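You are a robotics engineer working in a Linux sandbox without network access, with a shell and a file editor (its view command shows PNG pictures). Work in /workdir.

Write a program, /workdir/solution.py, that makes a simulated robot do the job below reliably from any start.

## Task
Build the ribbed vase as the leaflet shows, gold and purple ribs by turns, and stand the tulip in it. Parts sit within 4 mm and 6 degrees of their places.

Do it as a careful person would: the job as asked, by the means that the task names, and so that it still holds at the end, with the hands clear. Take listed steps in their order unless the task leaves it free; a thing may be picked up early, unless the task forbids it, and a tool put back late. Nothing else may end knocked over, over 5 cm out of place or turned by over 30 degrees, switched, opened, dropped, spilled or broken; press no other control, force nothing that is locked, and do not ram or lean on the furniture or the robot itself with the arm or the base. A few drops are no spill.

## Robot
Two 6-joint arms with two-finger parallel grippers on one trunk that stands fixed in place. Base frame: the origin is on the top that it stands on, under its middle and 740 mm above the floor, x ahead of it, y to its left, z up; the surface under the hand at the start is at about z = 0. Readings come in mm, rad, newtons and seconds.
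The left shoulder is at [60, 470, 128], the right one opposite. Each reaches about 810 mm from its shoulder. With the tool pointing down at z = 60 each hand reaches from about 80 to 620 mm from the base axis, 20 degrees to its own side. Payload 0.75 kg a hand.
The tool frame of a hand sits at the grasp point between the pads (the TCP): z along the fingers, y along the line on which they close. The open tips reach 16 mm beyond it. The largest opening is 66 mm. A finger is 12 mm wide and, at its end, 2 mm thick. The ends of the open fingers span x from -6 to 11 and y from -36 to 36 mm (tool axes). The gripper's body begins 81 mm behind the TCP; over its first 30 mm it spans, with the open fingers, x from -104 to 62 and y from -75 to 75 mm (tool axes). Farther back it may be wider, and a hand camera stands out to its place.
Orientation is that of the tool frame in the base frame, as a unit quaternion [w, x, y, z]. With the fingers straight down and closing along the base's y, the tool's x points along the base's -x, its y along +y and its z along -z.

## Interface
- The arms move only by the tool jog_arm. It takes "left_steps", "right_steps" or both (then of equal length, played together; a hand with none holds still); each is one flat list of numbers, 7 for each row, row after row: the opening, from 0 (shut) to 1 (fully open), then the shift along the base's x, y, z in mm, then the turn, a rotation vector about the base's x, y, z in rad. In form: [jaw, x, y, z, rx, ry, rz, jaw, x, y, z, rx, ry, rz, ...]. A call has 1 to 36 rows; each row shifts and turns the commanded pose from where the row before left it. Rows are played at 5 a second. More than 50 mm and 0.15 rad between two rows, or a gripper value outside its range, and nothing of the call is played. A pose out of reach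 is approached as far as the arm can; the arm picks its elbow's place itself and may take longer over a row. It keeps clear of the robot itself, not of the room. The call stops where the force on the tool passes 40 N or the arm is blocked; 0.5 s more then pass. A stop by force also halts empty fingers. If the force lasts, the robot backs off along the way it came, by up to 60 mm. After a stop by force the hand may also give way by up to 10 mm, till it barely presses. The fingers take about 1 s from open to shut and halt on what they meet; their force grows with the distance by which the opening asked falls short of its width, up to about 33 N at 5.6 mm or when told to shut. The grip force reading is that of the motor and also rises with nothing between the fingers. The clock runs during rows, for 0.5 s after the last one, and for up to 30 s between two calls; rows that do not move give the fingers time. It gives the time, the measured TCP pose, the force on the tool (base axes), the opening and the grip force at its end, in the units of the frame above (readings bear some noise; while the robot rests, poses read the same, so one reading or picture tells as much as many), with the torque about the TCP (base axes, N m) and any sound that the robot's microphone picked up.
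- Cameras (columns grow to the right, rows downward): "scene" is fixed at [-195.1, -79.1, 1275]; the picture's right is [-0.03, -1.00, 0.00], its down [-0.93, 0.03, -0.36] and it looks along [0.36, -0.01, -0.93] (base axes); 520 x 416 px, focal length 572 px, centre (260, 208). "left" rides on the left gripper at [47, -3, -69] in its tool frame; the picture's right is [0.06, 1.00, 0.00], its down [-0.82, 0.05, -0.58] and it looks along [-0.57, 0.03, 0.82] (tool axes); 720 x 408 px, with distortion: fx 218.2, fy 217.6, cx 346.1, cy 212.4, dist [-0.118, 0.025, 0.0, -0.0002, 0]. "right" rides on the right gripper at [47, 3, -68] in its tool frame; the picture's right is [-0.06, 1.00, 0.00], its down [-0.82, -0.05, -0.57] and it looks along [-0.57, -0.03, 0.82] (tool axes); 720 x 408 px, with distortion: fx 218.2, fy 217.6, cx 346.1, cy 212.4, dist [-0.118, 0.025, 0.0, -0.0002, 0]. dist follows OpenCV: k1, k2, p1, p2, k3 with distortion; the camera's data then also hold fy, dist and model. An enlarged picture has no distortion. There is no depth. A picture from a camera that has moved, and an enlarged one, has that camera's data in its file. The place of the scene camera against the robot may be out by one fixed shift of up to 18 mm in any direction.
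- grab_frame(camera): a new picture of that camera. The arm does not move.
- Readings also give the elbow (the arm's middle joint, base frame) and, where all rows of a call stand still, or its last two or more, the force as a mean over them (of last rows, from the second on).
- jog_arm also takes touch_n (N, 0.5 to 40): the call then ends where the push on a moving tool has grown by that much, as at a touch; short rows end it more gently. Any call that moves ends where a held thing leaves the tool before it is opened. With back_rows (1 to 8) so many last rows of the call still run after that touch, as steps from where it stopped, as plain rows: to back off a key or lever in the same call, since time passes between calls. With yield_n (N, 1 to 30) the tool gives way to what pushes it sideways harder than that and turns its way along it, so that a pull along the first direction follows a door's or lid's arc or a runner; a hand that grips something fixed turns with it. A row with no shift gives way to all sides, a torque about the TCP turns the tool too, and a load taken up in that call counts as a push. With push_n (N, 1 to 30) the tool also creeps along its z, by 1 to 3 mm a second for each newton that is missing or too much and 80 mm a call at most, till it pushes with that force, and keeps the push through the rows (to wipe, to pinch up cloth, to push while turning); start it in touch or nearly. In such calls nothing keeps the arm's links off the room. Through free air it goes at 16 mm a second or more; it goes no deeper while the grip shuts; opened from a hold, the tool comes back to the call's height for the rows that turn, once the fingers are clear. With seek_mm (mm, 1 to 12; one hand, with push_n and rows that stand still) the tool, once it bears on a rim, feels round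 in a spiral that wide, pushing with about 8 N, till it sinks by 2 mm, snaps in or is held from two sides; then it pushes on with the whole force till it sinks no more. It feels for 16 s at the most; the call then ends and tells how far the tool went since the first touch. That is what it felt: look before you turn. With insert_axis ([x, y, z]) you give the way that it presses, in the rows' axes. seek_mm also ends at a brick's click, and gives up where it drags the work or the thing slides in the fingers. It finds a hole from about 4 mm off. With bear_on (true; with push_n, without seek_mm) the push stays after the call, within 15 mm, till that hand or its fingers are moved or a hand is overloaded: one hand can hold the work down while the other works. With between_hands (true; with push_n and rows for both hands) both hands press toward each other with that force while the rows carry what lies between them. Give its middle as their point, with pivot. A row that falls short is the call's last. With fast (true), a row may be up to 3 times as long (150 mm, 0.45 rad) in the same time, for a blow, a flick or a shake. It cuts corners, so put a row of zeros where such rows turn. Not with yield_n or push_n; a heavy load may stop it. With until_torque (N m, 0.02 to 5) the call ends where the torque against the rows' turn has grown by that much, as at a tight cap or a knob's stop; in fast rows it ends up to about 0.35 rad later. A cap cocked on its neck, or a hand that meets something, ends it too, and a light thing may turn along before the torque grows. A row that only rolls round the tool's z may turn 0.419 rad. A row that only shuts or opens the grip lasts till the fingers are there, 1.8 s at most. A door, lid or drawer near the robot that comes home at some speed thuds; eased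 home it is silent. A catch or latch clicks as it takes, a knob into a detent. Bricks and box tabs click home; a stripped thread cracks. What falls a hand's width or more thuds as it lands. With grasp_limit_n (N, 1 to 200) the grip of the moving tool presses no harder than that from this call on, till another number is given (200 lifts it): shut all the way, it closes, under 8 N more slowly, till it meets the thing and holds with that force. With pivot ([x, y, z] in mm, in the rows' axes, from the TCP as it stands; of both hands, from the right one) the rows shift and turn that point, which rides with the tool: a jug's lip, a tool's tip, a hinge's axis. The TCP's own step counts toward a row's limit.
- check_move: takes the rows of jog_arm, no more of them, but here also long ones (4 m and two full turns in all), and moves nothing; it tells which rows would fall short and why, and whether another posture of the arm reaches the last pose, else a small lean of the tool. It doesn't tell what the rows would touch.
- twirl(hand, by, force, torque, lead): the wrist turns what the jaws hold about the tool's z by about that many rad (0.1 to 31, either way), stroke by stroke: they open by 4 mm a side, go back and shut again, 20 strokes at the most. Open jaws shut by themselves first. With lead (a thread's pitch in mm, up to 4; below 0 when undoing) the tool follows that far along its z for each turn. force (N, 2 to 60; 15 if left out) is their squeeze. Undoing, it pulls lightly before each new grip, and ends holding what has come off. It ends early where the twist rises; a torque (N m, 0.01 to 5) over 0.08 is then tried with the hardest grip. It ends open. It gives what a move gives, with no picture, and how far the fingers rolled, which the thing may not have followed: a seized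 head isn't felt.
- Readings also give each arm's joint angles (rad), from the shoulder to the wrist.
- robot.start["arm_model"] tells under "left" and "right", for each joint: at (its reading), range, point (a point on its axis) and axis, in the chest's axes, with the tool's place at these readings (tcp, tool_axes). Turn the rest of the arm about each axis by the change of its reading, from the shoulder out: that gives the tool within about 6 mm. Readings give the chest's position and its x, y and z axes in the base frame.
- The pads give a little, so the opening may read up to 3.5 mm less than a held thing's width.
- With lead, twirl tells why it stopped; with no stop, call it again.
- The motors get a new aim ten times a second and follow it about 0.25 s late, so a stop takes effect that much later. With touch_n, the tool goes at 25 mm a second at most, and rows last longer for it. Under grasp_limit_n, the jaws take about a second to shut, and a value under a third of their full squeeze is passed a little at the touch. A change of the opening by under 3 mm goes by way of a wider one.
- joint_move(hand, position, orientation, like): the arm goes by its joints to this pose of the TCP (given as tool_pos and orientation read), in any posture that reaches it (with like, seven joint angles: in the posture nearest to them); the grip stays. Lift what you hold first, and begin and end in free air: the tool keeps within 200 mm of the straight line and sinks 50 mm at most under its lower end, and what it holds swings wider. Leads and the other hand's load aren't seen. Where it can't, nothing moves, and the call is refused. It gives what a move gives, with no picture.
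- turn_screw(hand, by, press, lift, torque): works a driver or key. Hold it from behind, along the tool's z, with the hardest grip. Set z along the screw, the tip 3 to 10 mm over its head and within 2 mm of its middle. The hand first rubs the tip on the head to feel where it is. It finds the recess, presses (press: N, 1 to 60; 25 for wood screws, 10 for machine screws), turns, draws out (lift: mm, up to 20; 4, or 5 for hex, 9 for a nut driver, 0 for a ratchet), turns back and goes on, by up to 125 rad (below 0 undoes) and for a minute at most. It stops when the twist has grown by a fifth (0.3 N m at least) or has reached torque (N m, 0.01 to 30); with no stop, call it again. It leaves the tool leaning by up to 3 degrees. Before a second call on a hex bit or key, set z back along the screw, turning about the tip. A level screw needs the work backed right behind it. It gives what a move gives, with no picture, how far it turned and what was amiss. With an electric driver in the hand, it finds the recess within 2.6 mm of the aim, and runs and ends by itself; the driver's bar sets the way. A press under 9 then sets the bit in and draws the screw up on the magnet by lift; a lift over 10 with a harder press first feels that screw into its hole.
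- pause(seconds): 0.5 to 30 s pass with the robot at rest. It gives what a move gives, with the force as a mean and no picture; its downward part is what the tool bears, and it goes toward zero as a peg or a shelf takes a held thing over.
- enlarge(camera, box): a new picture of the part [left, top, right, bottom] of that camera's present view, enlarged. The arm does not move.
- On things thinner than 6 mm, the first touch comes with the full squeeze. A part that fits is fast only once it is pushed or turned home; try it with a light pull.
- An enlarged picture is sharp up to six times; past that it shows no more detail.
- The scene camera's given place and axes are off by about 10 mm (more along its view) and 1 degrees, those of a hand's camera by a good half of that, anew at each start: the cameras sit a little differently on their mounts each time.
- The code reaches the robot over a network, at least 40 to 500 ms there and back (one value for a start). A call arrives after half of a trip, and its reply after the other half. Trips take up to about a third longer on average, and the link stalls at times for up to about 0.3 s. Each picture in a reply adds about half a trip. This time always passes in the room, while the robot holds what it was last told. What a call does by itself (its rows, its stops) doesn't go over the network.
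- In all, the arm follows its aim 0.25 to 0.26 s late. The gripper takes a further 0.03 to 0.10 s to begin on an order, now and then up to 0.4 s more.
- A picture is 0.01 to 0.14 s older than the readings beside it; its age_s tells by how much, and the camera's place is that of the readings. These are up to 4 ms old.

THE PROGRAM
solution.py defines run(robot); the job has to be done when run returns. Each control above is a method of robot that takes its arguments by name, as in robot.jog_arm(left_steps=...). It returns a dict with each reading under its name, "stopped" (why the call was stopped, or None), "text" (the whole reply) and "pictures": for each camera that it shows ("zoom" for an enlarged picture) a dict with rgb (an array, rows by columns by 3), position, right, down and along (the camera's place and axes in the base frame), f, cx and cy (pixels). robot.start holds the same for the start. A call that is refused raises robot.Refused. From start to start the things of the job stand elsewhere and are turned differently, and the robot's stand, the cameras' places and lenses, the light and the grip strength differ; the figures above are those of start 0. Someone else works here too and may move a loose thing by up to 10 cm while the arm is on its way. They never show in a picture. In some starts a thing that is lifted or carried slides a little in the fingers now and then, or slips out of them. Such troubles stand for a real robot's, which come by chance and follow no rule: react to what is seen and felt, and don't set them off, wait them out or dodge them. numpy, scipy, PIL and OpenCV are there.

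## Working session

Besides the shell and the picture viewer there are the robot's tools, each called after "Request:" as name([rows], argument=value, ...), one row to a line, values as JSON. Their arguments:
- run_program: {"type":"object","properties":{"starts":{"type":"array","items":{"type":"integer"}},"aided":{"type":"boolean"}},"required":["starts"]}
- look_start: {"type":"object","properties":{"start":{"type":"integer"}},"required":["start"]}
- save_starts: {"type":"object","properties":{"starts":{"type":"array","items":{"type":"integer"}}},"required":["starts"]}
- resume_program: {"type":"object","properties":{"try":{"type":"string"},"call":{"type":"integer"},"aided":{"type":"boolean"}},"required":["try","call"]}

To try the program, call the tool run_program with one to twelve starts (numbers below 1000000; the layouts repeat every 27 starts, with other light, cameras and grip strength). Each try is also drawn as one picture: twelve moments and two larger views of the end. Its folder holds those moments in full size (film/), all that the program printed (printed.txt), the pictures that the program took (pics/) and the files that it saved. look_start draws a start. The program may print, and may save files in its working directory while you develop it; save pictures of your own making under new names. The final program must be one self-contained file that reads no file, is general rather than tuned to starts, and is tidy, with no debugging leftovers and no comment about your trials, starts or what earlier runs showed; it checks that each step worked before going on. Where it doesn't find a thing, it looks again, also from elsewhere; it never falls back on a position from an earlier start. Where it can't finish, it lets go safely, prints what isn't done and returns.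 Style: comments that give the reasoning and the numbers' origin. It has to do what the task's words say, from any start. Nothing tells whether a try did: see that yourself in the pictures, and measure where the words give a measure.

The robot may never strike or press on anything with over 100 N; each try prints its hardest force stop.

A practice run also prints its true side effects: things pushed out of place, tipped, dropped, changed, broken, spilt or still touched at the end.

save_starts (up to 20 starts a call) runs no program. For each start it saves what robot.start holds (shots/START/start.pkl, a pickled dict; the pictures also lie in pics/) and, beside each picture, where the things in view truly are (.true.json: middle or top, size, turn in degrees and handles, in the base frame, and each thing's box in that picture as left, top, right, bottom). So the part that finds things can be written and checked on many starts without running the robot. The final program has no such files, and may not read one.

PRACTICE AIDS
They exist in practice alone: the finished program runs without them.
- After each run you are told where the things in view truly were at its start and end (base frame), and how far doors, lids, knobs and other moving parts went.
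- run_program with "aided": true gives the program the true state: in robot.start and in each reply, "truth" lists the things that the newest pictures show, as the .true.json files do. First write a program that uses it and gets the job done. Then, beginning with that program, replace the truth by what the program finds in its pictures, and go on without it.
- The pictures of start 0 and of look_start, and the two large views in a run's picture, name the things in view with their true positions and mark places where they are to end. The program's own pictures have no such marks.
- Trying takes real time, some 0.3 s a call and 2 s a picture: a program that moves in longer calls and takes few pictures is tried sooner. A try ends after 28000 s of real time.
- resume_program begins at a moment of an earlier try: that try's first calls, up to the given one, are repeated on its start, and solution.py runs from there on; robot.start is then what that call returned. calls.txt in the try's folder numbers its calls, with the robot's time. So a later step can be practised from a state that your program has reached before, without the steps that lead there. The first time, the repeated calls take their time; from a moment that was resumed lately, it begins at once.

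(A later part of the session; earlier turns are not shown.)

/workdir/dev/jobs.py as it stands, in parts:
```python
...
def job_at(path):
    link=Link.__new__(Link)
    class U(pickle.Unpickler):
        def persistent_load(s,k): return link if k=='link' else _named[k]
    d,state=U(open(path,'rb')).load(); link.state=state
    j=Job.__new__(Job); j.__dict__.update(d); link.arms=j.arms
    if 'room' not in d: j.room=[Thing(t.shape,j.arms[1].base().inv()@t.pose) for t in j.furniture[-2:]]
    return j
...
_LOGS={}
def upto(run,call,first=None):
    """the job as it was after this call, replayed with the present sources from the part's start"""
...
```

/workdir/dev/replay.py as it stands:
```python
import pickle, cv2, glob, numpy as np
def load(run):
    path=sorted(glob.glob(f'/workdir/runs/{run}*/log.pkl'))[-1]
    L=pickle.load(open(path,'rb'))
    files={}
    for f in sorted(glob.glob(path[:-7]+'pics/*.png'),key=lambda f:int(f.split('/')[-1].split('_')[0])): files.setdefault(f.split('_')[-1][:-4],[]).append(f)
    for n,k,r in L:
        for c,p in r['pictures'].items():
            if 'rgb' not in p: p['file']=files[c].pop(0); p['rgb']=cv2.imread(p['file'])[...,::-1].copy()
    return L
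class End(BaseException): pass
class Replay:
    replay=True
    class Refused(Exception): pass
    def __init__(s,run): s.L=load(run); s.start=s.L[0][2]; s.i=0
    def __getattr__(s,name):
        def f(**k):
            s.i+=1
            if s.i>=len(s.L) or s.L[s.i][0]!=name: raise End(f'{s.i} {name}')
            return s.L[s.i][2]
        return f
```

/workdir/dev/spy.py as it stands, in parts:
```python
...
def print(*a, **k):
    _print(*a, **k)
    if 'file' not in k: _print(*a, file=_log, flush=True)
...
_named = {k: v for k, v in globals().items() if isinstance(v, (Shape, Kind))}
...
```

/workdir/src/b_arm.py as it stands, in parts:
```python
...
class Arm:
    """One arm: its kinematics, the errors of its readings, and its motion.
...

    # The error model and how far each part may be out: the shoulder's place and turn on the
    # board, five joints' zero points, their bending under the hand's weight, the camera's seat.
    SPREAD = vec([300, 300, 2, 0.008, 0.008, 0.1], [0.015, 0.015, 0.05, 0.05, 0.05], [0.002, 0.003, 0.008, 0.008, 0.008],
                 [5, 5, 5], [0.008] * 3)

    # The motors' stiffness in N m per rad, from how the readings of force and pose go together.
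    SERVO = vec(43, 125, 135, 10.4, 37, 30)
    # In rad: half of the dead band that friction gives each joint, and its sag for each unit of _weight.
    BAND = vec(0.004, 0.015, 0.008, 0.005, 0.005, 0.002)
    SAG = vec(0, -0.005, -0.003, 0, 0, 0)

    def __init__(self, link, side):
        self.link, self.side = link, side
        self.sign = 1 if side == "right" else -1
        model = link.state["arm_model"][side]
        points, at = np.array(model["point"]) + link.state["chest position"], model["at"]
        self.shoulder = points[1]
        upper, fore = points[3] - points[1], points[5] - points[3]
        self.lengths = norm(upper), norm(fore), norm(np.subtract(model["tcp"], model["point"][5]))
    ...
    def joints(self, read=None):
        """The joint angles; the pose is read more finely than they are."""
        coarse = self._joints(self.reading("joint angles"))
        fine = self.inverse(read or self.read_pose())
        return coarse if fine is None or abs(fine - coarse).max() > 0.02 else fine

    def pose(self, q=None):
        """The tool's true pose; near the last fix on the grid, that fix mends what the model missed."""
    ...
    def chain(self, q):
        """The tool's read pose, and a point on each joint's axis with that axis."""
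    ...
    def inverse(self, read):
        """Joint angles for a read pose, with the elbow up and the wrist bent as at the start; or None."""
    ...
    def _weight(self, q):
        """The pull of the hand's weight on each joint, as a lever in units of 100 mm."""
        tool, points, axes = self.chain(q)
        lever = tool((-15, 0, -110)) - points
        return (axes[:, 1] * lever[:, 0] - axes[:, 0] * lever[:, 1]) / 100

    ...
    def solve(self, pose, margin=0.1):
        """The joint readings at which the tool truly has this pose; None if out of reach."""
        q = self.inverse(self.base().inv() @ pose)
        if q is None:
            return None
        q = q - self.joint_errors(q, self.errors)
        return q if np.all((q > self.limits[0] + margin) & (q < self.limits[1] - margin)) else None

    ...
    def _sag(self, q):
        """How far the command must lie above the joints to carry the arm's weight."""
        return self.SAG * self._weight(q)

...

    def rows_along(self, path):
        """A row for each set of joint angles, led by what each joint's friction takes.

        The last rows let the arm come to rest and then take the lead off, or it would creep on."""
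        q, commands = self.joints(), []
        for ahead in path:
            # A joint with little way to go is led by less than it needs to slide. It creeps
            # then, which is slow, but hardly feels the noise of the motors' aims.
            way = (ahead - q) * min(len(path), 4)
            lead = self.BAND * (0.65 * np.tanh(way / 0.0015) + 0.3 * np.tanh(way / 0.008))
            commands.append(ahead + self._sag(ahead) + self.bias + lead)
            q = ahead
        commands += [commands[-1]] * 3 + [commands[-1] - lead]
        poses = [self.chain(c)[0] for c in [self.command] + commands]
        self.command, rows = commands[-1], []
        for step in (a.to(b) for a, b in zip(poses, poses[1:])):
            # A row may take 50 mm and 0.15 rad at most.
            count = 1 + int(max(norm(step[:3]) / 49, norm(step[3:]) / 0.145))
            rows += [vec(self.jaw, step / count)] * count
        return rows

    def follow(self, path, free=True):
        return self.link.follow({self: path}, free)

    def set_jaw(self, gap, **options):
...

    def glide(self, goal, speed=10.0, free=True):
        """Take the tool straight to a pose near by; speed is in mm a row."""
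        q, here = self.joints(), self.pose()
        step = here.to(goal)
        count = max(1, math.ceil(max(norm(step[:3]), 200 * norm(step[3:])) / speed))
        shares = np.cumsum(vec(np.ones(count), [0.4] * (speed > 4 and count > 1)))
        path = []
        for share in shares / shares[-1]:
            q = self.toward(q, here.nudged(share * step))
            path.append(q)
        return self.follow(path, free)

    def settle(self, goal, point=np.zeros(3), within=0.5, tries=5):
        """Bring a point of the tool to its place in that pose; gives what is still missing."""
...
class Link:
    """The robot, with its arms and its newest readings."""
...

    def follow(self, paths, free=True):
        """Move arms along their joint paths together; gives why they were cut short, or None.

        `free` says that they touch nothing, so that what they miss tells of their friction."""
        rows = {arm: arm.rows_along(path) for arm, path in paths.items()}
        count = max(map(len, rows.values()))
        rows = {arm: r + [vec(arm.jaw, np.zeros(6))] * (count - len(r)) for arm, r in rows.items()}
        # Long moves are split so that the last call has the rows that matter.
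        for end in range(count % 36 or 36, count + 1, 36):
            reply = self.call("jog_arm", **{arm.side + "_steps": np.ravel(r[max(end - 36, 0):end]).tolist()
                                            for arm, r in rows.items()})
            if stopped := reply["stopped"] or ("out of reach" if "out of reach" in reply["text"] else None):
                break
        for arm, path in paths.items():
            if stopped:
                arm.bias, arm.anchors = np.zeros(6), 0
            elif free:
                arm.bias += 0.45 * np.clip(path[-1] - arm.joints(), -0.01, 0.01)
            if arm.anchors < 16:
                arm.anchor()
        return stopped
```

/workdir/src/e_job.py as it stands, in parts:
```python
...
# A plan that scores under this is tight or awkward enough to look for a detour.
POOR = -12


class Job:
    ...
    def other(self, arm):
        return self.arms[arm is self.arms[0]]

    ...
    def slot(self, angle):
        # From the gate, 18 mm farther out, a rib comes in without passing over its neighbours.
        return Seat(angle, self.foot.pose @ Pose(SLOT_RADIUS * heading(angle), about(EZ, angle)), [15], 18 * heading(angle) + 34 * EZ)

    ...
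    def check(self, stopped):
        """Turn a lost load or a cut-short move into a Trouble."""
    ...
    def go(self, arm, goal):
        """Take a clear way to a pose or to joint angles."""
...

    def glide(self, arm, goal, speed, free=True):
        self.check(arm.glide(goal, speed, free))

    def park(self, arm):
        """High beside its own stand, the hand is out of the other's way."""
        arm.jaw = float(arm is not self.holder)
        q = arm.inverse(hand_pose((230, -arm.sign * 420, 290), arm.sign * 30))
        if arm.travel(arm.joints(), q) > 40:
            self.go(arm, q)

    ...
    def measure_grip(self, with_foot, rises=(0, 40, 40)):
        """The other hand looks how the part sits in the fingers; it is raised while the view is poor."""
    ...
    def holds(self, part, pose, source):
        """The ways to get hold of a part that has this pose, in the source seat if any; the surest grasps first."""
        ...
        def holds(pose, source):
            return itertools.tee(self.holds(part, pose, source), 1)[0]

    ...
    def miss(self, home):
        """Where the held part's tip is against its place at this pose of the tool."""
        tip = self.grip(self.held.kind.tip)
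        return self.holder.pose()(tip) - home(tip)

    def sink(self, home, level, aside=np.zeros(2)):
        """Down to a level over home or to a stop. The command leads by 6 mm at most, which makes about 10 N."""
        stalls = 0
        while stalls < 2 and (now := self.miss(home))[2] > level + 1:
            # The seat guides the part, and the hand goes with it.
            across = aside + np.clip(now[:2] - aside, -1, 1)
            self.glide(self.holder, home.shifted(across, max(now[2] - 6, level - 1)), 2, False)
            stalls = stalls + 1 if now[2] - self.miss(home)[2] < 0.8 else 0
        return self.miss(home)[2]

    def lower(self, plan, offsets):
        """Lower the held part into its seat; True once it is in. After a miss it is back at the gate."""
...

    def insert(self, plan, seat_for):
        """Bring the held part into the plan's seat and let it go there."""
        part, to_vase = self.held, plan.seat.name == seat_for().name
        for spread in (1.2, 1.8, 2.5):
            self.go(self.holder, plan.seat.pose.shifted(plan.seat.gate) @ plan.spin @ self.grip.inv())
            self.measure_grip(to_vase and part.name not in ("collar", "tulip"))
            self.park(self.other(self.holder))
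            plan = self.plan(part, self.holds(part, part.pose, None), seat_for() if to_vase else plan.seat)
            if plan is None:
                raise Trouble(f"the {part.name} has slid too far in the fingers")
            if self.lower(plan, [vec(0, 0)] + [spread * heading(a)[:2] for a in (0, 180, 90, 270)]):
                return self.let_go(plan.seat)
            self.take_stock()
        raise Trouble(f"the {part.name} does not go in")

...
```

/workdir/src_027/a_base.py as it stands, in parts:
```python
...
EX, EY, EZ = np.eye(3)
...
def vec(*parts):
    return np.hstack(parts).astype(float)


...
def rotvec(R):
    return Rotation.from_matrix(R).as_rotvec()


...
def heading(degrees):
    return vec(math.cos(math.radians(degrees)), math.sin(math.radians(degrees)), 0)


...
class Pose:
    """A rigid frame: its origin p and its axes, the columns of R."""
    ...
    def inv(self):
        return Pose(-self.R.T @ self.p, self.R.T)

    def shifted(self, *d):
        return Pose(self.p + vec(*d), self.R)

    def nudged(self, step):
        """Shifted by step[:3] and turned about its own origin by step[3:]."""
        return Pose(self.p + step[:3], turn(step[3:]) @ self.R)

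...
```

```bash
cd /workdir; cat > /tmp/t5.py <<'E'
exec(open('/workdir/dev/jobs.py').read())
run=sys.argv[1]; a,b=int(sys.argv[2]),int(sys.argv[3])
j=upto(run,a); L=_LOGS[run]; arm=j.holder; side=arm.side
cmd=arm.chain(arm.command)[0]
# integrate rows from the start
cmd=None
link=Link.__new__(Link); link.state=dict(L[0][2]); A=Arm(link,side); cmd=A.chain(A.command)[0]; q0=A.joints()
np.set_printoptions(precision=0,suppress=True,linewidth=220,formatter={'float':lambda x:f'{x:4.0f}'})
for i in range(1,b+1):
    n,k,r=L[i]; link.state.update(r); st=k.get(side+'_steps')
    if not st: continue
    s=np.array(st).reshape(-1,7); cs=[]
    for row in s: cmd=cmd.nudged(row[1:]); cs.append(cmd)
    q=A.joints()
    if i>=a: print(i,'moved',1000*(q-q0)[:5],'peak-q',1000*(A.inverse(cs[-2])-A._sag(q)-q)[:5],'end-q',1000*(A.inverse(cs[-1])-A._sag(q)-q)[:5])
    q0=q
print(A._weight(q)*10)
E
python3 /tmp/t5.py 027_start118 236 268
```

```text
replay ended: 236 wants jog_arm
237 moved [  -2    7  -18    8   -9] peak-q [  -3   15   -2   -0  -10] end-q [  -1    4    4   -3   -7]
238 moved [ -23   54  -55   24  -16] peak-q [  -2   18   -9   -2   -3] end-q [   1    4   -1   -6    1]
239 moved [   2    7    6  -43   -3] peak-q [   1   18    7    9  -11] end-q [  -0    5    0   13   -7]
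240 moved [   0    3    7  -12   -9] peak-q [  -3   19    5   22  -12] end-q [  -1    7   -2   18   -8]
241 moved [   0    0   -1    4   -3] peak-q [  -4   18   -6   23  -10] end-q [  -2    7   -2   19   -6]
242 moved [  -0    0   -0    9   -1] peak-q [  -4   18   -5   18   -7] end-q [  -2    8   -2   14   -6]
243 moved [  -2   10    7  -38  -18] peak-q [  -2   23    6   24   -5] end-q [  -0    9   -0   29   -0]
244 moved [  -1    0   -1    4   -3] peak-q [  -2   29    5   20   -5] end-q [  -1   16    1   15   -3]
245 moved [   1    2   -4    2    3] peak-q [   3   28    5   17   -1] end-q [  -0   15    3   13   -5]
246 moved [   1   -3   -6   48   23] peak-q [   2  -18   -9   12   -0] end-q [  -0   -4   -2    7   -5]
247 moved [   0   -0    9  -13  -13] peak-q [   4  -17    4    3   -2] end-q [   1   -3   -3    7    2]
248 moved [   1   -1   -2   -9    8] peak-q [   4  -20   -5   10    2] end-q [   1   -7   -1   14   -2]
249 moved [   2   -4   -2   11    4] peak-q [   1  -20    4    9   -5] end-q [  -1   -7    1    5   -6]
250 moved [  -0   -3    4  -14   -6] peak-q [  -3  -19    4   11   -5] end-q [  -1   -7   -2   15   -1]
251 moved [  -0    0   -2   13    7] peak-q [  -3  -19   -5   10   -3] end-q [  -1   -8   -0    6   -6]
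252 moved [  -0   -0    9  -35  -19] peak-q [  -2   14    6    9   -6] end-q [  -1    1   -1   14   -2]
253 moved [   0    3   -8    7    7] peak-q [  -0   18   -4    5   -7] end-q [  -1    4    3    3  -10]
254 moved [  -0   -1    8  -16  -11] peak-q [   1   18   -1   16   -2] end-q [  -0    4   -7   20    2]
255 moved [   1    1   -3   -3    7] peak-q [   0   19   -9   23   -3] end-q [  -1    5   -3   19   -7]
256 moved [  -1    0   -2   17   -4] peak-q [  -3   17   -3    7   -8] end-q [  -1    3    0    3   -4]
257 moved [  -1  -11   -6   39   21] peak-q [  -0  -18  -10    6    1] end-q [  -0   -5   -3    2   -4]
258 moved [  -3    1   -8  -16   -6] peak-q [  -3   18   -8   11   -5] end-q [  -0    5   -1   15   -1]
259 moved [   2    8   -2   17    7] peak-q [  -0   15   -2    6   -4] end-q [  -2    1    1    1   -7]
260 moved [  -2   -0    0  -15   -6] peak-q [  -1   15    6    7   -8] end-q [   0    4    1   11   -4]
261 moved [   2    1   -1   15    4] peak-q [   1   16    6    2   -5] end-q [  -1    4    2   -2   -7]
262 moved [  -1   -0    3   -4   -5] peak-q [  -1   16    5   -8   -7] end-q [   0    6    0   -3   -3]
263 moved [  -0   12    7  -53  -16] peak-q [   3   19    8   19   -4] end-q [   1    5    1   23    1]
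264 moved [  -3    0   -2   -1   -5] peak-q [   0   25    8   19   -4] end-q [   2   12    4   14   -1]
265 moved [   0    1   -2    4    4] peak-q [   5   23    9   18    1] end-q [   2   10    5   14   -3]
266 moved [   5   -2   -7   42   21] peak-q [   2  -22   -7   15    4] end-q [  -1   -8    0   11   -1]
267 moved [  -1   -4   13  -11   -9] peak-q [  -3  -18    6    6   -4] end-q [  -1   -5   -2   10   -0]
268 moved [   1   -1   -6    8    9] peak-q [  -3  -21   -2   10   -4] end-q [  -2   -7    4    6   -8]
[   0   48   31    2    2    0]
```

```bash
cd /workdir; cat > /tmp/t6.py <<'E'
exec(open('/workdir/dev/env.py').read())
np.set_printoptions(precision=0,suppress=True,linewidth=220,formatter={'float':lambda x:f'{x:4.0f}'})
ALL=[]
for run in sorted(glob.glob('/workdir/runs/02[1-7]*/log.pkl')):
    L=pickle.load(open(run,'rb'))
    if 'arm_model' not in L[0][2]: continue
    for side in ('left','right'):
        link=Link.__new__(Link); link.state=dict(L[0][2]); link.state['pictures']={side:{**L[0][2]['pictures'][side],'rgb':np.zeros((4,4,3))}}
        A=Arm(link,side); cmd=A.chain(A.command)[0]; q0=A.joints()
        for i in range(1,len(L)):
            n,k,r=L[i]; link.state.update(r); st=k.get(side+'_steps')
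            if r.get('stopped'): break
            if not st: continue
            s=np.array(st).reshape(-1,7); cs=[]
            for row in s: cmd=cmd.nudged(row[1:]); cs.append(cmd)
            q=A.joints(); pk=A.inverse(cs[-2])
            if pk is not None and len(s)>4: ALL.append((run.split('/')[-2],side,q-q0,pk-A._sag(q)-q,A._weight(q),q,r[side+'_finger_gap'],len(s)))
            q0=q
pickle.dump(ALL,open('/tmp/fr.pkl','wb'))
E
python3 /tmp/t6.py; cat > /tmp/t7.py <<'E'
import pickle,numpy as np
A=pickle.load(open('/tmp/fr.pkl','rb'))
def band(S,j,lo=0.004,hi=0.06):
    up=[a[3][j] for a in S if lo<a[2][j]<hi]; dn=[a[3][j] for a in S if lo<-a[2][j]<hi]
    if min(len(up),len(dn))<4: return '  -      '
    return f'{500*(np.median(up)-np.median(dn)):4.1f}/{500*(np.median(up)+np.median(dn)):+3.0f} '
keys=sorted({a[:2] for a in A})
out=[]
for k in keys:
    S=[a for a in A if a[:2]==k]; out.append(f'{k[0][1:3]}_{k[0][9:]:3s} {k[1][0]} '+''.join(band(S,j) for j in range(5)))
for i in range(0,len(out),2): print(' | '.join(out[i:i+2]))
for j in (1,2):
  for lo,hi in ((0,2),(2,2.5),(2.5,3),(3,3.5),(3.5,4),(4,4.5),(4.5,5),(5,5.5),(5.5,6),(6,9)):
    S=[a for a in A if lo<a[4][j]<hi]; print(j,lo,hi,len(S),band(S,j),band(S,j,0.002,0.01),band(S,j,0.06,9))
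E
python3 /tmp/t7.py
```

```text
Traceback (most recent call last):
  File "/tmp/t6.py", line 16, in <module>
    q=A.joints(); pk=A.inverse(cs[-2])
                               ~~^^^^
IndexError: list index out of range
Traceback (most recent call last):
  File "/tmp/t7.py", line 2, in <module>
    A=pickle.load(open('/tmp/fr.pkl','rb'))
                  ~~~~^^^^^^^^^^^^^^^^^^^^
FileNotFoundError: [Errno 2] No such file or directory: '/tmp/fr.pkl'
```

```bash
cd /workdir; sed -i 's/pk=A.inverse(cs\[-2\])/pk=A.inverse(cs[-2]) if len(cs)>1 else None/' /tmp/t6.py; python3 /tmp/t6.py; python3 /tmp/t7.py
```

```text
21_41  l  3.2/ -0 14.3/ -2  7.3/ +4  3.9/ +4  4.8/ +1  | 21_41  r  1.5/ +4 15.2/ +3  7.1/ +0  2.5/ -3  3.2/ +2 
21_43  l  2.0/ +1 26.5/+28 -0.0/+51 -0.8/+10 -0.6/-79  | 21_43  r  2.0/ +2 15.8/ +7  6.7/ -2  1.7/ +1  5.7/ +1 
21_52  l  3.1/ +1 17.2/ +1  4.8/ +3  0.9/ -3  2.6/ -0  | 21_52  r   -      13.5/ +2  6.2/ +4  0.3/ +1  5.8/ -6 
21_56  l  2.9/ +1 15.1/ -3  7.0/ +4  0.9/ -2  3.0/ +2  | 21_56  r   -      18.3/ +1  4.3/ +3  2.8/ -1   -      
21_59  l   -      18.2/ +2  3.6/ +1  2.3/ +3  2.0/ +1  | 21_59  r  2.1/ +0 15.2/ -3  7.7/ +1  3.1/ -1  3.3/ +4 
21_62  l  2.8/ -1 17.4/ +0  4.1/ +2  2.6/ -6  3.0/ -0  | 21_62  r  2.5/ +0 18.3/+11  7.1/ -6 -0.5/ +3  4.7/ -0 
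23_100 l   -        -        -        -        -       | 23_100 r   -        -        -        -        -      
23_101 l  2.2/ +1 18.6/ -3  6.0/ +6  2.4/ -1  2.9/ +1  | 23_101 r  2.3/ -3 17.1/ +1  5.2/ +3  2.7/ +1  3.7/ +0 
23_102 l   -      16.9/ -3  6.8/ +4  4.2/ +6  4.6/ -2  | 23_102 r  2.1/ +2 16.7/ -0  7.3/ -2  1.3/ +1  3.3/ +5 
23_103 l  0.9/ +2 16.6/ +2  4.1/ +6  2.2/ -2  3.1/ -3  | 23_103 r  2.8/ -5 15.9/ +3  5.7/ +1  2.5/ -0  5.2/ +1 
23_104 l  2.2/ -3 17.7/ +0  6.1/ +1  1.5/ -2  3.2/ +2  | 23_104 r  2.6/ +3 16.6/ -3  4.8/ -0  0.2/ +1  3.1/ +5 
23_105 l  2.9/ +0 17.6/ +0  6.1/ -0  1.9/ -3  5.8/ +7  | 23_105 r  2.1/ +0   -       6.9/ -3  1.7/ +3  3.1/ +5 
24_100 l   -        -        -        -        -       | 24_100 r   -        -        -        -        -      
24_102 l  4.0/ -5 18.9/ +1  5.6/ -0  1.3/ +5  2.2/ +4  | 24_102 r  3.8/ -4 14.3/ +1  7.6/ -2  1.9/ +0  5.0/ +5 
24_105 l  2.5/ +3 16.8/ +2  6.4/ -1  2.0/ -6  3.9/ -0  | 24_105 r  2.4/ +1 18.2/ +3  7.0/ +2  0.5/ +2  5.4/ +1 
24_106 l  3.5/ -1 16.4/ -4  4.0/ +6  3.5/ -1  1.3/ +0  | 24_106 r   -        -        -        -       1.5/ +4 
24_107 l  2.6/ -3 15.4/ +0  4.5/ +2  1.8/ -2  2.9/ +2  | 24_107 r  2.5/ +4 14.4/ -0  7.3/ +4  2.9/ -1  2.7/ +1 
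26_106 l   -       9.2/ +4 -0.6/ +8  3.6/ -2  0.1/ -1  | 26_106 r   -       7.2/ +2   -       0.6/ -1   -      
26_108 l  2.2/ +1 19.6/ +2  3.3/ +6  2.5/ -3  3.2/ -4  | 26_108 r  2.7/ -0 16.1/ -1  8.3/ +8  2.4/ +1  4.9/ -2 
26_109 l  1.2/ +1 18.8/ -3  7.6/ +3  1.1/ +2  3.5/ +3  | 26_109 r  2.5/ -1 14.8/ -0  6.8/ +8  3.5/ +0  2.0/ -3 
26_110 l  2.7/ -3 16.1/ +4  6.8/ -3  2.0/ -1  4.5/ +3  | 26_110 r  3.9/ +8 21.0/+10 21.9/-32  0.1/ -7 20.2/+17 
26_111 l  0.7/ +4 16.9/ +1  5.4/ +1  0.4/ +5  3.0/ +3  | 26_111 r  1.2/ -4 17.8/ -1  6.9/ +4  0.4/ +6  2.7/ +7 
27_111 l  1.7/ +2 15.1/ +0  7.0/ +6  3.2/ -5  6.1/ -2  | 27_111 r  3.3/ -3 19.3/ +4  5.9/ +1 -0.1/ +3  4.0/ +2 
27_112 l  3.3/ +0 16.6/ -2  6.8/ +5  0.8/ +1  3.9/ -2  | 27_112 r  1.7/ +2 17.0/ -5  6.1/+10  2.6/ -1  2.6/ +0 
27_114 l  3.3/ -2 17.3/ +0  6.6/ +3  1.6/ +2  2.4/ -2  | 27_114 r  2.9/ -1 13.6/ +1  5.1/ -1  2.2/ +4  4.4/ +0 
27_115 l  1.1/ +2 19.4/ +8  5.3/ -5  2.4/ -3  1.7/ +3  | 27_115 r  1.9/ -3 16.8/ +2  6.2/ +2  1.8/ +3  4.4/ +4 
27_117 l  2.0/ +0 18.1/ -1  3.8/ +6  0.3/ -6  2.4/ -2  | 27_117 r  1.7/ +2 16.6/ +4  6.2/ -5  0.4/ +0  5.2/ +4 
27_118 l  2.7/ +1 18.0/ +1  5.8/ +1  0.7/ +9  2.4/ -3  | 27_118 r  1.5/ -3 15.3/ +4  5.9/ -6  1.5/ -0  4.9/ +3 
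1 0 2 736  8.5/ +3   4.7/ +8   9.5/ +2 
1 2 2.5 128 11.6/ -1    -        3.8/ +0 
1 2.5 3 372 11.9/ +1  10.3/ +4   9.9/ +1 
1 3 3.5 875 14.5/ +1  12.9/ +2  12.1/ +1 
1 3.5 4 1903 16.0/ -0  14.8/ +1  14.2/ +1 
1 4 4.5 1774 16.7/ +2  15.8/ +3  16.3/ +1 
1 4.5 5 1573 18.1/ +1  18.0/ +1  18.0/ -1 
1 5 5.5 1243 17.5/ +2  13.2/ +7  19.4/ -1 
1 5.5 6 650 20.2/ +0  17.0/ +2  23.9/ -4 
1 6 9 5   -         -         -      
2 0 2 168  7.2/ -2   5.5/ -0   0.3/ +3 
2 2 2.5 612  6.6/ -1   5.9/ +1   6.7/ -1 
2 2.5 3 3852  5.9/ +1   5.5/ +1   5.2/ +2 
2 3 3.5 4215  5.9/ +3   5.0/ +5   5.4/ +2 
2 3.5 4 412  5.6/ +1   5.1/ +1   6.9/ +3 
2 4 4.5 0   -         -         -      
2 4.5 5 0   -         -         -      
2 5 5.5 0   -         -         -      
2 5.5 6 0   -         -         -      
2 6 9 0   -         -         -      
```

```bash
cd /workdir; cat > /tmp/t7.py <<'E'
import pickle,numpy as np
A=pickle.load(open('/tmp/fr.pkl','rb'))
A=[a for a in A if a[0] not in ('021_start43','026_start110','026_start106')]
np.set_printoptions(precision=1,suppress=True,linewidth=220)
keys=sorted({a[:2] for a in A}); K=np.array([keys.index(a[:2]) for a in A])
M=1000*np.array([a[2] for a in A]); R=1000*np.array([a[3] for a in A]); W=np.array([a[4] for a in A]); N=np.array([a[7] for a in A])
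for j in range(6):
    m,r,w=M[:,j],R[:,j],W[:,j]
    sel=(abs(m)>4)&(abs(m)<80)&(abs(r)<40)
    X=np.column_stack([np.sign(m),np.sign(m)*abs(w),w,np.eye(len(keys))[K]])
    wt=np.ones(sel.sum())
    for _ in range(6):
        c=np.linalg.solve((X[sel].T*wt)@X[sel]+np.diag([0,1e-3,1e-3]+[1]*len(keys)),(X[sel].T*wt)@r[sel]); e=r[sel]-X[sel]@c; wt=1/(1+(e/4)**2)
    print('joint',j,'band',c[:2],'sag',c[2].round(1),'offset sd',c[3:].std().round(1),'resid',np.median(abs(e)).round(1)*1.48)
    band=c[0]+c[1]*abs(w); u=m+r-X[:,2:]@c[2:]
    s=np.sign(u); x=abs(u)-band; y=m*s; out=''
    for lo,hi in ((-12,-8),(-8,-6),(-6,-4),(-4,-2),(-2,-1),(-1,0),(0,1),(1,2),(2,4),(4,6),(6,10),(10,20)):
        q=(x>lo)&(x<=hi)&(N<9)
        if q.sum()>15: out+=f' [{(lo+hi)/2:+.1f}: {y[q].mean():.1f}±{y[q].std():.1f}]'
    print('  ',out)
E
python3 /tmp/t7.py
```

```text
joint 0 band [2.2 0. ] sag 0.0 offset sd 2.1 resid 2.664
    [-3.0: 0.0±1.2] [-1.5: 0.1±1.2] [-0.5: 0.3±1.1] [+0.5: 0.7±1.3] [+1.5: 0.9±1.5] [+3.0: 1.6±1.9] [+5.0: 3.2±2.9] [+8.0: 5.8±3.3] [+15.0: 11.9±4.5]
joint 1 band [6.2 2.6] sag -0.0 offset sd 2.8 resid 4.144
    [-10.0: 0.3±3.0] [-7.0: 0.2±1.4] [-5.0: 0.4±1.2] [-3.0: 0.5±1.6] [-1.5: 1.0±1.7] [-0.5: 1.0±1.9] [+0.5: 1.4±2.2] [+1.5: 1.8±2.2] [+3.0: 2.4±2.8] [+5.0: 3.3±3.4] [+8.0: 4.8±4.2] [+15.0: 9.1±6.4]
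joint 2 band [ 7.1 -0.3] sag 1.0 offset sd 3.2 resid 5.476
    [-7.0: -0.1±2.1] [-5.0: 0.7±3.1] [-3.0: 0.7±3.2] [-1.5: 1.8±2.8] [-0.5: 2.1±3.5] [+0.5: 1.9±2.9] [+1.5: 2.8±3.5] [+3.0: 3.4±4.3] [+5.0: 4.2±3.9] [+8.0: 6.4±4.7] [+15.0: 11.7±6.1]
joint 3 band [0.9 2.7] sag -8.4 offset sd 2.2 resid 4.588
    [-3.0: 0.3±2.7] [-1.5: 0.4±2.8] [-0.5: 0.3±3.5] [+0.5: 0.7±2.8] [+1.5: 1.5±3.3] [+3.0: 1.9±3.5] [+5.0: 2.8±3.3] [+8.0: 4.8±4.6] [+15.0: 9.3±6.6]
joint 4 band [ 3.5 -0.7] sag -7.4 offset sd 2.2 resid 5.328
    [-3.0: 0.4±3.4] [-1.5: 0.4±3.6] [-0.5: 1.3±3.6] [+0.5: 1.6±3.6] [+1.5: 2.3±3.4] [+3.0: 3.0±4.2] [+5.0: 3.9±4.1] [+8.0: 6.2±5.2] [+15.0: 12.3±6.2]
joint 5 band [ 0.7 10.8] sag 16.1 offset sd 2.9 resid 5.328
    [-0.5: -0.2±3.1] [+0.5: 0.8±3.5] [+1.5: 0.8±3.7] [+3.0: 1.4±4.2] [+5.0: 2.6±4.7] [+8.0: 4.4±5.1] [+15.0: 10.6±7.4]
```

```bash
cd /workdir; python3 - <<'E'
p='src/b_arm.py'; b=open(p).read()
def rep(s,old,new):
    assert s.count(old)==1,(s.count(old),old); return s.replace(old,new)
b=rep(b,'''    # In rad: half of the dead band that friction gives each joint, and its sag for each unit of _weight.
    BAND = vec(0.004, 0.015, 0.008, 0.005, 0.005, 0.002)
    SAG = vec(0, -0.005, -0.003, 0, 0, 0)
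''','''    # In rad, from how far the readings trail the commands: half of the dead band that friction gives
    # each joint; and for each unit of _weight, how much wider that band is and how far the joint sags.
    BAND = vec(0.0032, 0.0062, 0.0065, 0.003, 0.004, 0.002)
    WIDER = vec(0, 0.0026, 0, 0.002, 0, 0)
    SAG = vec(0, -0.005, -0.003, -0.007, -0.007, 0)
''')
b=rep(b,'''            way = (ahead - q) * min(len(path), 4)
            lead = self.BAND * (0.65 * np.tanh(way / 0.0015) + 0.3 * np.tanh(way / 0.008))
''','''            way, band = (ahead - q) * min(len(path), 4), self.BAND + self.WIDER * abs(self._weight(ahead))
            lead = band * (0.8 * np.tanh(way / 0.0015) + 0.2 * np.tanh(way / 0.008))
''')
open(p,'w').write(b)
E
cat > dev/mkstate.py <<'E'
# usage: mkstate.py run call : pickles the job as it was after that call, for resume
exec(open('/workdir/dev/jobs.py').read())
run,call=sys.argv[1],int(sys.argv[2])
j=upto(run,call); L=_LOGS[run]
for arm in j.arms:
    link=Link.__new__(Link); link.state=dict(L[0][2]); A=Arm(link,arm.side)
    old=vec(0,-.005,-.003,0,0,0) if run<'028' else Arm.SAG
    cmd=A.chain(A.joints()+.75*old*A._weight(A.joints()))[0]
    for n,k,r in L[1:call+1]:
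        for row in np.array(k.get(arm.side+'_steps',[])).reshape(-1,7): cmd=cmd.nudged(row[1:])
    arm.command=A.inverse(cmd); arm.bias=np.zeros(6)
class P(pickle.Pickler):
    def persistent_id(s,o):
        if isinstance(o,Link): return 'link'
        return next((k for k,v in _named.items() if v is o),None) if isinstance(o,(Shape,Kind)) else None
for c in (Pose,View,Arm,Link,Shape,Thing,Part,Seat,Job,Hold,Grasp): c.__module__='sol'
d={k:v for k,v in j.__dict__.items() if k not in ('seat_for','part','furniture')}; d['failures']=Counter()
P(open('/workdir/dev/state.pkl','wb')).dump((d,{k:v for k,v in j.link.state.items() if k!='pictures'}))
print('held',j.held and j.held.name)
E
python3 dev/mkstate.py 027_start118 235
cat > dev/p7.py <<'E'

# ======================= experiment: many shallow insertions
def _try(job, plan, err):
    arm, seat = job.holder, plan.seat
    seat = seat._replace(pose=seat.pose @ Pose(vec(err, 0)))
    n0 = len(job.link.robot.log)
    ok = job.lower(plan._replace(seat=seat, drop=9.5), [vec(0, 0)] + [1.2 * heading(a)[:2] for a in (0, 180, 90, 270)])
    n = len(job.link.robot.log) - n0
    home = plan.seat.pose @ job.grip.inv()
    print(f"err {err} ok {ok} calls {n} from {n0} at {plan.seat.pose.R.T @ job.miss(home)}")
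    if ok:
        job.glide(arm, arm.pose().shifted(0, 0, 18), 3, False)
        job.glide(arm, home.shifted(seat.gate), 6)
def _build(job):
    rng = np.random.default_rng(1); part = job.held
    for k in range(12):
        if k % 4 == 0 and k:
            job.measure_grip(True)
        job.park(job.other(job.holder))
        plan = job.plan(part, job.holds(part, part.pose, None), job.slot(90))
        _try(job, plan, rng.normal(0, 0.6, 2) * (k > 1))
Job.build = _build; Job.leave = lambda job: None
E
echo /workdir/dev/state.pkl > dev/resume.txt; dev/build.sh dev/spy.py dev/p7.py
```

```text
replay ended: 235 wants jog_arm
held purple rib 1
1937 solution.py
```

Request:
resume_program(try="027_start118", call=235, aided=true)

```text
start 118: the program ran to its end; ended at 1129 s after 220 calls; force stops 0; side effects: vase rib is still touched; picture: runs/028_start118/film.png
truly, at the start (base frame, mm): gold vase rib middle [230.0, 35.0, 84.0], turned -180.0 degrees; purple vase rib middle [230.0, -235.0, 84.0], turned -180.0 degrees; gold vase rib middle [240.0, 90.0, 84.0], turned 0.0 degrees; purple vase rib middle [240.0, -290.0, 84.0], turned 0.0 degrees; gold vase rib middle [230.0, 145.0, 84.0], turned -180.0 degrees; purple vase rib middle [230.0, -345.0, 84.0], turned -180.0 degrees; teal vase tube middle [365.0, 50.0, 87.0], turned -90.0 degrees; gold vase collar middle [317.0, -400.0, 15.0], turned 23.0 degrees; red glitter tulip middle [388.0, -129.0, 19.0], turned 26.0 degrees; marble vase foot middle [265.0, -100.0, 19.0], turned -90.0 degrees; teal project board middle [290.0, -100.0, 22.0], turned -90.0 degrees; vase leaflet middle [560.0, -100.0, 133.0], turned -90.0 degrees
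truly, at the end (base frame, mm): gold vase rib middle [267.0, -139.0, 88.0], turned -88.0 degrees; purple vase rib middle [263.0, -40.0, 123.0], turned 92.0 degrees; gold vase rib middle [300.0, -76.0, 88.0], turned 32.0 degrees; purple vase rib middle [240.0, -290.0, 84.0], turned 0.0 degrees; gold vase rib middle [229.0, -80.0, 88.0], turned 153.0 degrees; purple vase rib middle [230.0, -345.0, 84.0], turned -180.0 degrees; teal vase tube middle [365.0, 50.0, 87.0], turned -90.0 degrees; gold vase collar middle [317.0, -400.0, 15.0], turned 23.0 degrees; red glitter tulip middle [379.0, -133.0, 19.0], turned 27.0 degrees; marble vase foot middle [265.0, -98.0, 19.0], turned -87.0 degrees; teal project board middle [290.0, -100.0, 22.0], turned -90.0 degrees; vase leaflet middle [560.0, -100.0, 133.0], turned -90.0 degrees
err [0. 0.] ok True calls 11 from 2 at [-0.9 -0.9  8.7]
err [ 0. -0.] ok True calls 11 from 15 at [-1.1 -0.6  8.7]
err [0.5 0.3] ok True calls 9 from 28 at [-0.6  0.8 10. ]
err [-0.3  0.3] ok True calls 12 from 39 at [-1.7 -0.6  9.4]
err [0.2 0.2] ok True calls 6 from 66 at [1.7 0.5 9.3]
err [0.  0.3] ok False calls 41 from 74 at [19.3  1.3 31.6]
err [-0.4 -0.1] ok True calls 20 from 115 at [1.2 0.5 8.4]
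err [-0.3  0.4] ok True calls 18 from 137 at [1.8 0.4 7.1]
err [ 0.  -0.2] ok True calls 16 from 170 at [-1.1  0.3 10.2]
err [-0.5 -0.2] ok True calls 10 from 188 at [-1.   0.6  8.8]
err [ 0.  -0.2] ok True calls 10 from 200 at [-0.3  0.3  8.9]
err [0.8 0.6] ok True calls 7 from 212 at [1.3 0.5 9.6]
```

```bash
cd /workdir; cat runs/028_start118/spy.txt | grep -v "^err\|lower" | cut -c1-200; cat > dev/tips.py <<'E'
# usage: tips.py run a b  (experiment runs; uses tips.txt)
E
cat > /tmp/t8.py <<'E'
exec(open('/workdir/dev/jobs.py').read())
j=job_at('/workdir/dev/state.pkl'); L=pickle.load(open(f'/workdir/runs/{sys.argv[1]}/log.pkl','rb')); arm=j.holder; seat=j.slot(90); out=[]
for i in range(int(sys.argv[2]),int(sys.argv[3])+1):
    n,k,r=L[i]; j.link.state.update(r); st=k.get('left_steps')
    if not st: continue
    s=np.array(st).reshape(-1,7); p=seat.pose.inv()@arm.pose()@j.grip
    out.append(f"{i} dz{s[:,3].sum():+5.1f} tip{p(j.held.kind.tip)-j.held.kind.tip} rot{np.degrees(rotvec(p.R))}")
for k in range(0,len(out),2): print(' | '.join(o.ljust(56) for o in out[k:k+2]))
E
python3 /tmp/t8.py 028_start118 66 136
```

```text
[778 #64] measure_foot [ 0.4 -0.6] 0.7 [0.95, 0.6] true [([266.0, -101.0], -89.0), ([290.0, -100.0], -90.0)]
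[778 #64] measure_grip est [ -0.2  59.2 122.1] err [-0.2  1.2  0.1] tilt 2/2 yaw 90/91 tip moved [-1.   0.1 -1. ] turned [-0.1 -1.5 -0. ] [0.98]
[1005 #168] measure_foot [-0.2  1.3] 1.6 [1.0, 0.65] true [([265.0, -98.0], -89.0), ([290.0, -100.0], -90.0)]
[1005 #168] measure_grip est [ -0.   58.4 120.8] err [-1.   0.4  0.8] tilt 1/0 yaw 91/91 tip moved [-0.2  0.3 -0.1] turned [-0.2 -0.5  0.1] [0.98]
66 dz +0.6 tip[14.6 -1.1 34.1] rot[-0.   1.4  0.4]       | 67 dz -5.0 tip[-2.  -0.2 28.2] rot[-0.2  1.5  0.1]      
68 dz -6.0 tip[-2.6 -0.8 22. ] rot[-0.1  1.5  0.7]       | 69 dz -3.5 tip[-2.8 -0.6 19. ] rot[-0.1  1.7  0.5]      
70 dz -6.7 tip[-1.1 -0.  12.8] rot[-0.2  1.3  0.3]       | 71 dz -3.6 tip[-1.   0.3  9.5] rot[-0.2  1.6  0.5]      
72 dz+18.8 tip[-0.6  0.3 26.4] rot[-0.3  1.4  0.5]       | 73 dz +5.8 tip[15.5  2.1 33.9] rot[-0.1  1.5  0.3]      
74 dz +0.2 tip[16.3  0.2 34.5] rot[-0.2  1.3  0.1]       | 75 dz -5.2 tip[-5.  -0.3 28.9] rot[-0.3  1.6  0.1]      
76 dz -6.4 tip[-0.7 -0.7 21.6] rot[0.1 1.1 0.6]          | 77 dz -3.3 tip[-4.   1.  19.8] rot[0.1 1.8 0.3]         
78 dz -0.5 tip[-2.5 -0.2 18.8] rot[-0.1  1.4  0.4]       | 79 dz -6.6 tip[-4.5  0.9 15.2] rot[-0.2  1.9 -0. ]      
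80 dz -2.9 tip[-6.6  0.6 15.7] rot[-0.6  2.1  0.3]       | 81 dz +0.5 tip[-6.4  0.8 15.4] rot[-0.2  2.1  0.6]      
82 dz+11.5 tip[-2.1 -0.4 19.9] rot[-0.1  1.4  0.3]       | 83 dz -2.6 tip[-1.8 -0.7 18.8] rot[-0.2  1.6  0.5]      
84 dz -0.1 tip[-1.9  0.3 19.1] rot[-0.2  1.6  0.2]       | 85 dz -6.7 tip[-2.7 -0.1 15.5] rot[-0.2  1.8  0.3]      
86 dz -2.6 tip[-4.1  0.4 15.1] rot[-0.1  2.   0.4]       | 87 dz -0.4 tip[-5.4  0.7 15.1] rot[-0.   2.2  0.7]      
88 dz+12.0 tip[-1.4  0.9 19.7] rot[-0.1  1.3  0.2]       | 89 dz -2.4 tip[-4.3  0.6 19.6] rot[-0.   1.6  0.1]      
90 dz -0.4 tip[-3.1 -0.5 18.4] rot[-0.2  1.2  0.5]       | 91 dz -0.0 tip[-3.5 -0.  18.7] rot[-0.2  1.3  0.4]      
92 dz -6.6 tip[-7.  -1.1 15.9] rot[-0.5  2.1  0.4]       | 93 dz -2.2 tip[-6.7 -0.8 15.3] rot[-0.2  2.   0.3]      
94 dz -0.5 tip[-7.2 -1.3 15.3] rot[-0.1  2.1  0.8]       | 95 dz+11.8 tip[-3.7  0.  18.9] rot[-0.1  1.3  0.3]      
96 dz -2.6 tip[-4.4  1.2 17.9] rot[-0.1  1.6  0.3]       | 97 dz +0.3 tip[-1.8  1.2 15.8] rot[-0.   1.1  0.4]      
98 dz +1.3 tip[-3.5  1.7 17.4] rot[-0.   1.6  0.1]       | 99 dz +0.6 tip[-1.8  0.6 17.5] rot[-0.2  1.3  0.4]      
100 dz +0.5 tip[-3.2  1.8 18.8] rot[-0.1  1.7  0.3]      | 101 dz -6.6 tip[-3.2  0.3 15.4] rot[-0.5  1.7  0.5]     
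102 dz -2.7 tip[-4.   0.2 15.6] rot[-0.2  1.9  0.6]      | 103 dz +0.1 tip[-5.2  0.1 15.2] rot[-0.1  2.   0.6]     
104 dz+11.6 tip[-1.7  0.5 20.4] rot[-0.2  1.1  0.5]      | 105 dz -2.4 tip[-2.5 -0.9 21.4] rot[-0.3  1.6  0.2]     
106 dz -1.2 tip[-2.2 -1.3 19.7] rot[-0.2  1.4  0.3]      | 107 dz -0.5 tip[-2.6 -1.8 19.7] rot[-0.2  1.5  0.6]     
108 dz -0.5 tip[-2.6 -1.5 18.9] rot[-0.   1.5  0.6]      | 109 dz -6.6 tip[-4.7 -0.7 15.3] rot[0.  2.  0.6]        
110 dz -2.8 tip[-6.7 -0.6 15.5] rot[-0.2  2.3  0.6]      | 111 dz +0.1 tip[-6.  -0.7 15.6] rot[-0.1  2.1  0.4]     
112 dz+11.7 tip[-2.8 -0.5 19. ] rot[-0.1  1.5  0.2]      | 113 dz +7.0 tip[-1.7  0.7 25. ] rot[0.1 1.2 0.2]        
114 dz +5.0 tip[16.5  1.2 31.8] rot[ 0.1  1.4 -0. ]      | 115 dz +1.3 tip[13.5 -1.3 36.8] rot[-0.3  1.8  0.2]     
116 dz -6.2 tip[-2.8 -0.2 26. ] rot[-0.2  1.3  0.5]      | 117 dz -5.1 tip[-1.5 -0.1 20. ] rot[-0.1  1.2  0.1]     
118 dz -2.5 tip[-4.1 -0.3 20.6] rot[-0.4  1.7  0.3]      | 119 dz -0.9 tip[-3.1  0.3 18.7] rot[0.  1.4 0.3]        
120 dz -0.0 tip[-4.3 -0.8 18.9] rot[-0.2  1.9  0.5]      | 121 dz +0.2 tip[-3.8  0.4 19.6] rot[0.2 1.6 0.4]        
122 dz -0.4 tip[-3.2 -0.9 19.1] rot[-0.2  1.5  0.3]      | 123 dz -6.7 tip[-5.7 -0.4 15.6] rot[-0.1  1.9  0.3]     
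124 dz -2.5 tip[-6.6 -0.5 15.3] rot[-0.   2.   0.8]      | 125 dz -0.4 tip[-6.7 -0.4 15.3] rot[0.2 2.2 0.8]        
126 dz+11.9 tip[-2.9  0.  20.1] rot[0.  1.4 0.3]         | 127 dz -2.6 tip[-1.5 -1.1 18.2] rot[-0.1  1.2  0.3]     
128 dz +0.2 tip[-2.8 -1.  19.3] rot[-0.3  1.7  0.2]      | 129 dz -0.3 tip[-2.7 -0.7 19.3] rot[-0.2  1.7  0.4]     
130 dz -0.3 tip[-2.4  0.5 19. ] rot[-0.   1.5  0.2]      | 131 dz -0.1 tip[-2.1 -0.8 18.6] rot[-0.   1.4  0.6]     
132 dz -6.5 tip[-0.7  0.3 12.5] rot[0.1 1.2 0.3]         | 133 dz -3.6 tip[-1.9 -0.  12.6] rot[-0.1  1.8  0.2]     
134 dz +0.1 tip[-1.5  0.3  8.6] rot[-0.2  1.3  0.4]      | 135 dz+17.9 tip[-0.5  0.5 23.6] rot[-0.3  1.   0.3]     
136 dz +6.7 tip[17.8 -0.  31.9] rot[0.  1.  0.4]        
```

```bash
cd /workdir; python3 - <<'E'
p='src/b_arm.py'; b=open(p).read(); e=open('src/e_job.py').read()
def rep(s,old,new):
    assert s.count(old)==1,(s.count(old),old); return s.replace(old,new)
b=rep(b,'''    def rows_along(self, path):
''','''    def push_down(self, point, newtons):
        """What to add to the joints' commands so that a point of the tool bears straight down.

        Merely aiming lower would also drive it sideways, as the joints give unequally."""
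        tool, points, axes = self.chain(self.joints())
        return (axes * np.cross((tool(point) - points) / 1000, -newtons * EZ)).sum(1) / self.SERVO

    def rows_along(self, path, push):
''')
b=rep(b,'self._sag(ahead) + self.bias + lead)','self._sag(ahead) + self.bias + push + lead)')
b=rep(b,'''    def follow(self, path, free=True):
        return self.link.follow({self: path}, free)
''','''    def follow(self, path, free=True, push=0):
        return self.link.follow({self: path}, free, push)
''')
b=rep(b,'def glide(self, goal, speed=10.0, free=True):','def glide(self, goal, speed, free=True, push=0):')
b=rep(b,'return self.follow(path, free)\n\n    def settle','return self.follow(path, free, push)\n\n    def settle')
b=rep(b,'def follow(self, paths, free=True):','def follow(self, paths, free=True, push=0):')
b=rep(b,'arm.rows_along(path) for','arm.rows_along(path, push) for')
e=rep(e,'''    def glide(self, arm, goal, speed, free=True):
        self.check(arm.glide(goal, speed, free))
''','''    def glide(self, arm, goal, speed, free=True, push=0):
        self.check(arm.glide(goal, speed, free, push))
''')
e=rep(e,e[e.index('    def sink(self'):e.index('    def insert(self')],'''    def press(self, goal, speed, newtons):
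        arm = self.holder
        self.glide(arm, goal, speed, False, arm.push_down(self.grip(self.held.kind.tip), newtons))

    def sink(self, home, level, aside=np.zeros(2)):
        """Down to a level over home or to a stop, with a push of some 5 N at most."""
        stalls = 0
        while stalls < 2 and (now := self.miss(home))[2] > level + 1:
            # The seat guides the part, and the hand goes with it.
            across = aside + np.clip(now[:2] - aside, -1, 1)
            self.press(home.shifted(across, max(now[2] - 6, level - 1)), 2, 1.5 * stalls)
            stalls = stalls + 1 if now[2] - self.miss(home)[2] < 0.8 else 0

    def feel(self, home, entry, spots):
        """Set the tip down on the first spot and rub it lightly over the others; True once it has dropped in."""
        arm = self.holder
        arm.settle(home.shifted(spots[0], entry + 3.5), self.grip(self.held.kind.tip), 0.7, 3)
        self.glide(arm, home.shifted(spots[0], entry - 2), 2, False)
        for spot in spots:
            self.press(home.shifted(spot, self.miss(home)[2] - DEPTH), 1, FORCE)
            # Heights are good to 2 mm, so only a part that has sunk by over twice that has gone in.
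            if self.miss(home)[2] < entry - 4.5:
                return True
        return False

    def lower(self, plan, spread):
        """Lower the held part into its seat; True once it is in. After a miss it is back at the gate."""
        arm, seat = self.holder, plan.seat
        home, aside = seat.pose @ plan.spin @ self.grip.inv(), np.zeros(2)
        self.go(arm, home.shifted(seat.gate))
        self.held.last_seat = seat
        self.glide(arm, home.shifted(0, 0, seat.gate[2] - 6), 6)
        for entry, level in zip(seat.entries, seat.entries[1:] + [plan.drop or -3]):
            # A tab is bevelled at its ends but not on its sides, so each round rubs it across its slot.
            for along in (0, 1, -1):
                spots = aside + spread * np.array([(along, across) for across in (0, 1, -1, 1.7, -1.7, 0)]) @ seat.pose.R[:2, :2].T
                if self.miss(home)[2] > entry + 10:
                    self.glide(arm, home.shifted(spots[0], entry + 7), 4)
                if self.feel(home, entry, spots):
                    break
                self.glide(arm, home.shifted(spots[0], entry + 6), 3, False)
            else:
                self.glide(arm, home.shifted(aside, seat.gate[2] - 6), 5, False)
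                self.glide(arm, home.shifted(seat.gate), 6)
                return False
            aside = spots[0]
            self.sink(home, max(level, entry - 18), aside)
            while (height := self.miss(home)[2]) > level + 32:
                self.glide(arm, home.shifted(aside, max(height - 25, level + 14)), 5)
        if level < entry - 18:
            self.sink(home, level, aside)
        return True

''')
e=rep(e,"if self.lower(plan, [vec(0, 0)] + [spread * heading(a)[:2] for a in (0, 180, 90, 270)]):","if self.lower(plan, spread):")
e=rep(e,"for spread in (1.2, 1.8, 2.5):","for spread in (1.5, 2, 2.5):")
e=rep(e,"POOR = -12\n","POOR = -12\nDEPTH, FORCE = 1.0, 2.5\n")
open(p,'w').write(b); open('src/e_job.py','w').write(e)
E
cat > dev/p7.py <<'E'

# ======================= experiment: many shallow insertions
def _try(job, plan, err):
    arm, seat = job.holder, plan.seat
    seat = seat._replace(pose=seat.pose @ Pose(vec(err, 0)))
    n0 = len(job.link.robot.log)
    home = plan.seat.pose @ job.grip.inv(); trace = []
    g = Job.glide
    def glide(j, *a):
        g(j, *a); trace.append(str(plan.seat.pose.R.T @ job.miss(home)).replace(' ', '').replace('[', '').replace(']', '') if 0 else "%.1f,%.1f,%.1f" % tuple(plan.seat.pose.R.T @ job.miss(home)))
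    Job.glide = glide
    ok = job.lower(plan._replace(seat=seat, drop=9.5), 1.5)
    Job.glide = g
    n = len(job.link.robot.log) - n0
    print(f"F{FORCE} err {err} ok {ok} calls {n}: " + " ".join(trace[2:]))
    if ok:
        job.glide(arm, arm.pose().shifted(0, 0, 18), 3, False)
        job.glide(arm, home.shifted(seat.gate), 6)
def _build(job):
    global FORCE
    part = job.held
    for k, err in enumerate(((0, 0), (0, 1.5), (0, -1.5), (1.5, 1), (-1.5, -1), (0, 2.5), (0, -2.5)) * 2):
        FORCE = 2.5 if k < 7 else 4
        if k % 4 == 0 and k:
            job.measure_grip(True)
        job.park(job.other(job.holder))
        plan = job.plan(part, job.holds(part, part.pose, None), job.slot(90))
        _try(job, plan, vec(err))
Job.build = _build; Job.leave = lambda job: None
E
dev/build.sh dev/spy.py dev/p7.py
```

```text
1969 solution.py
```

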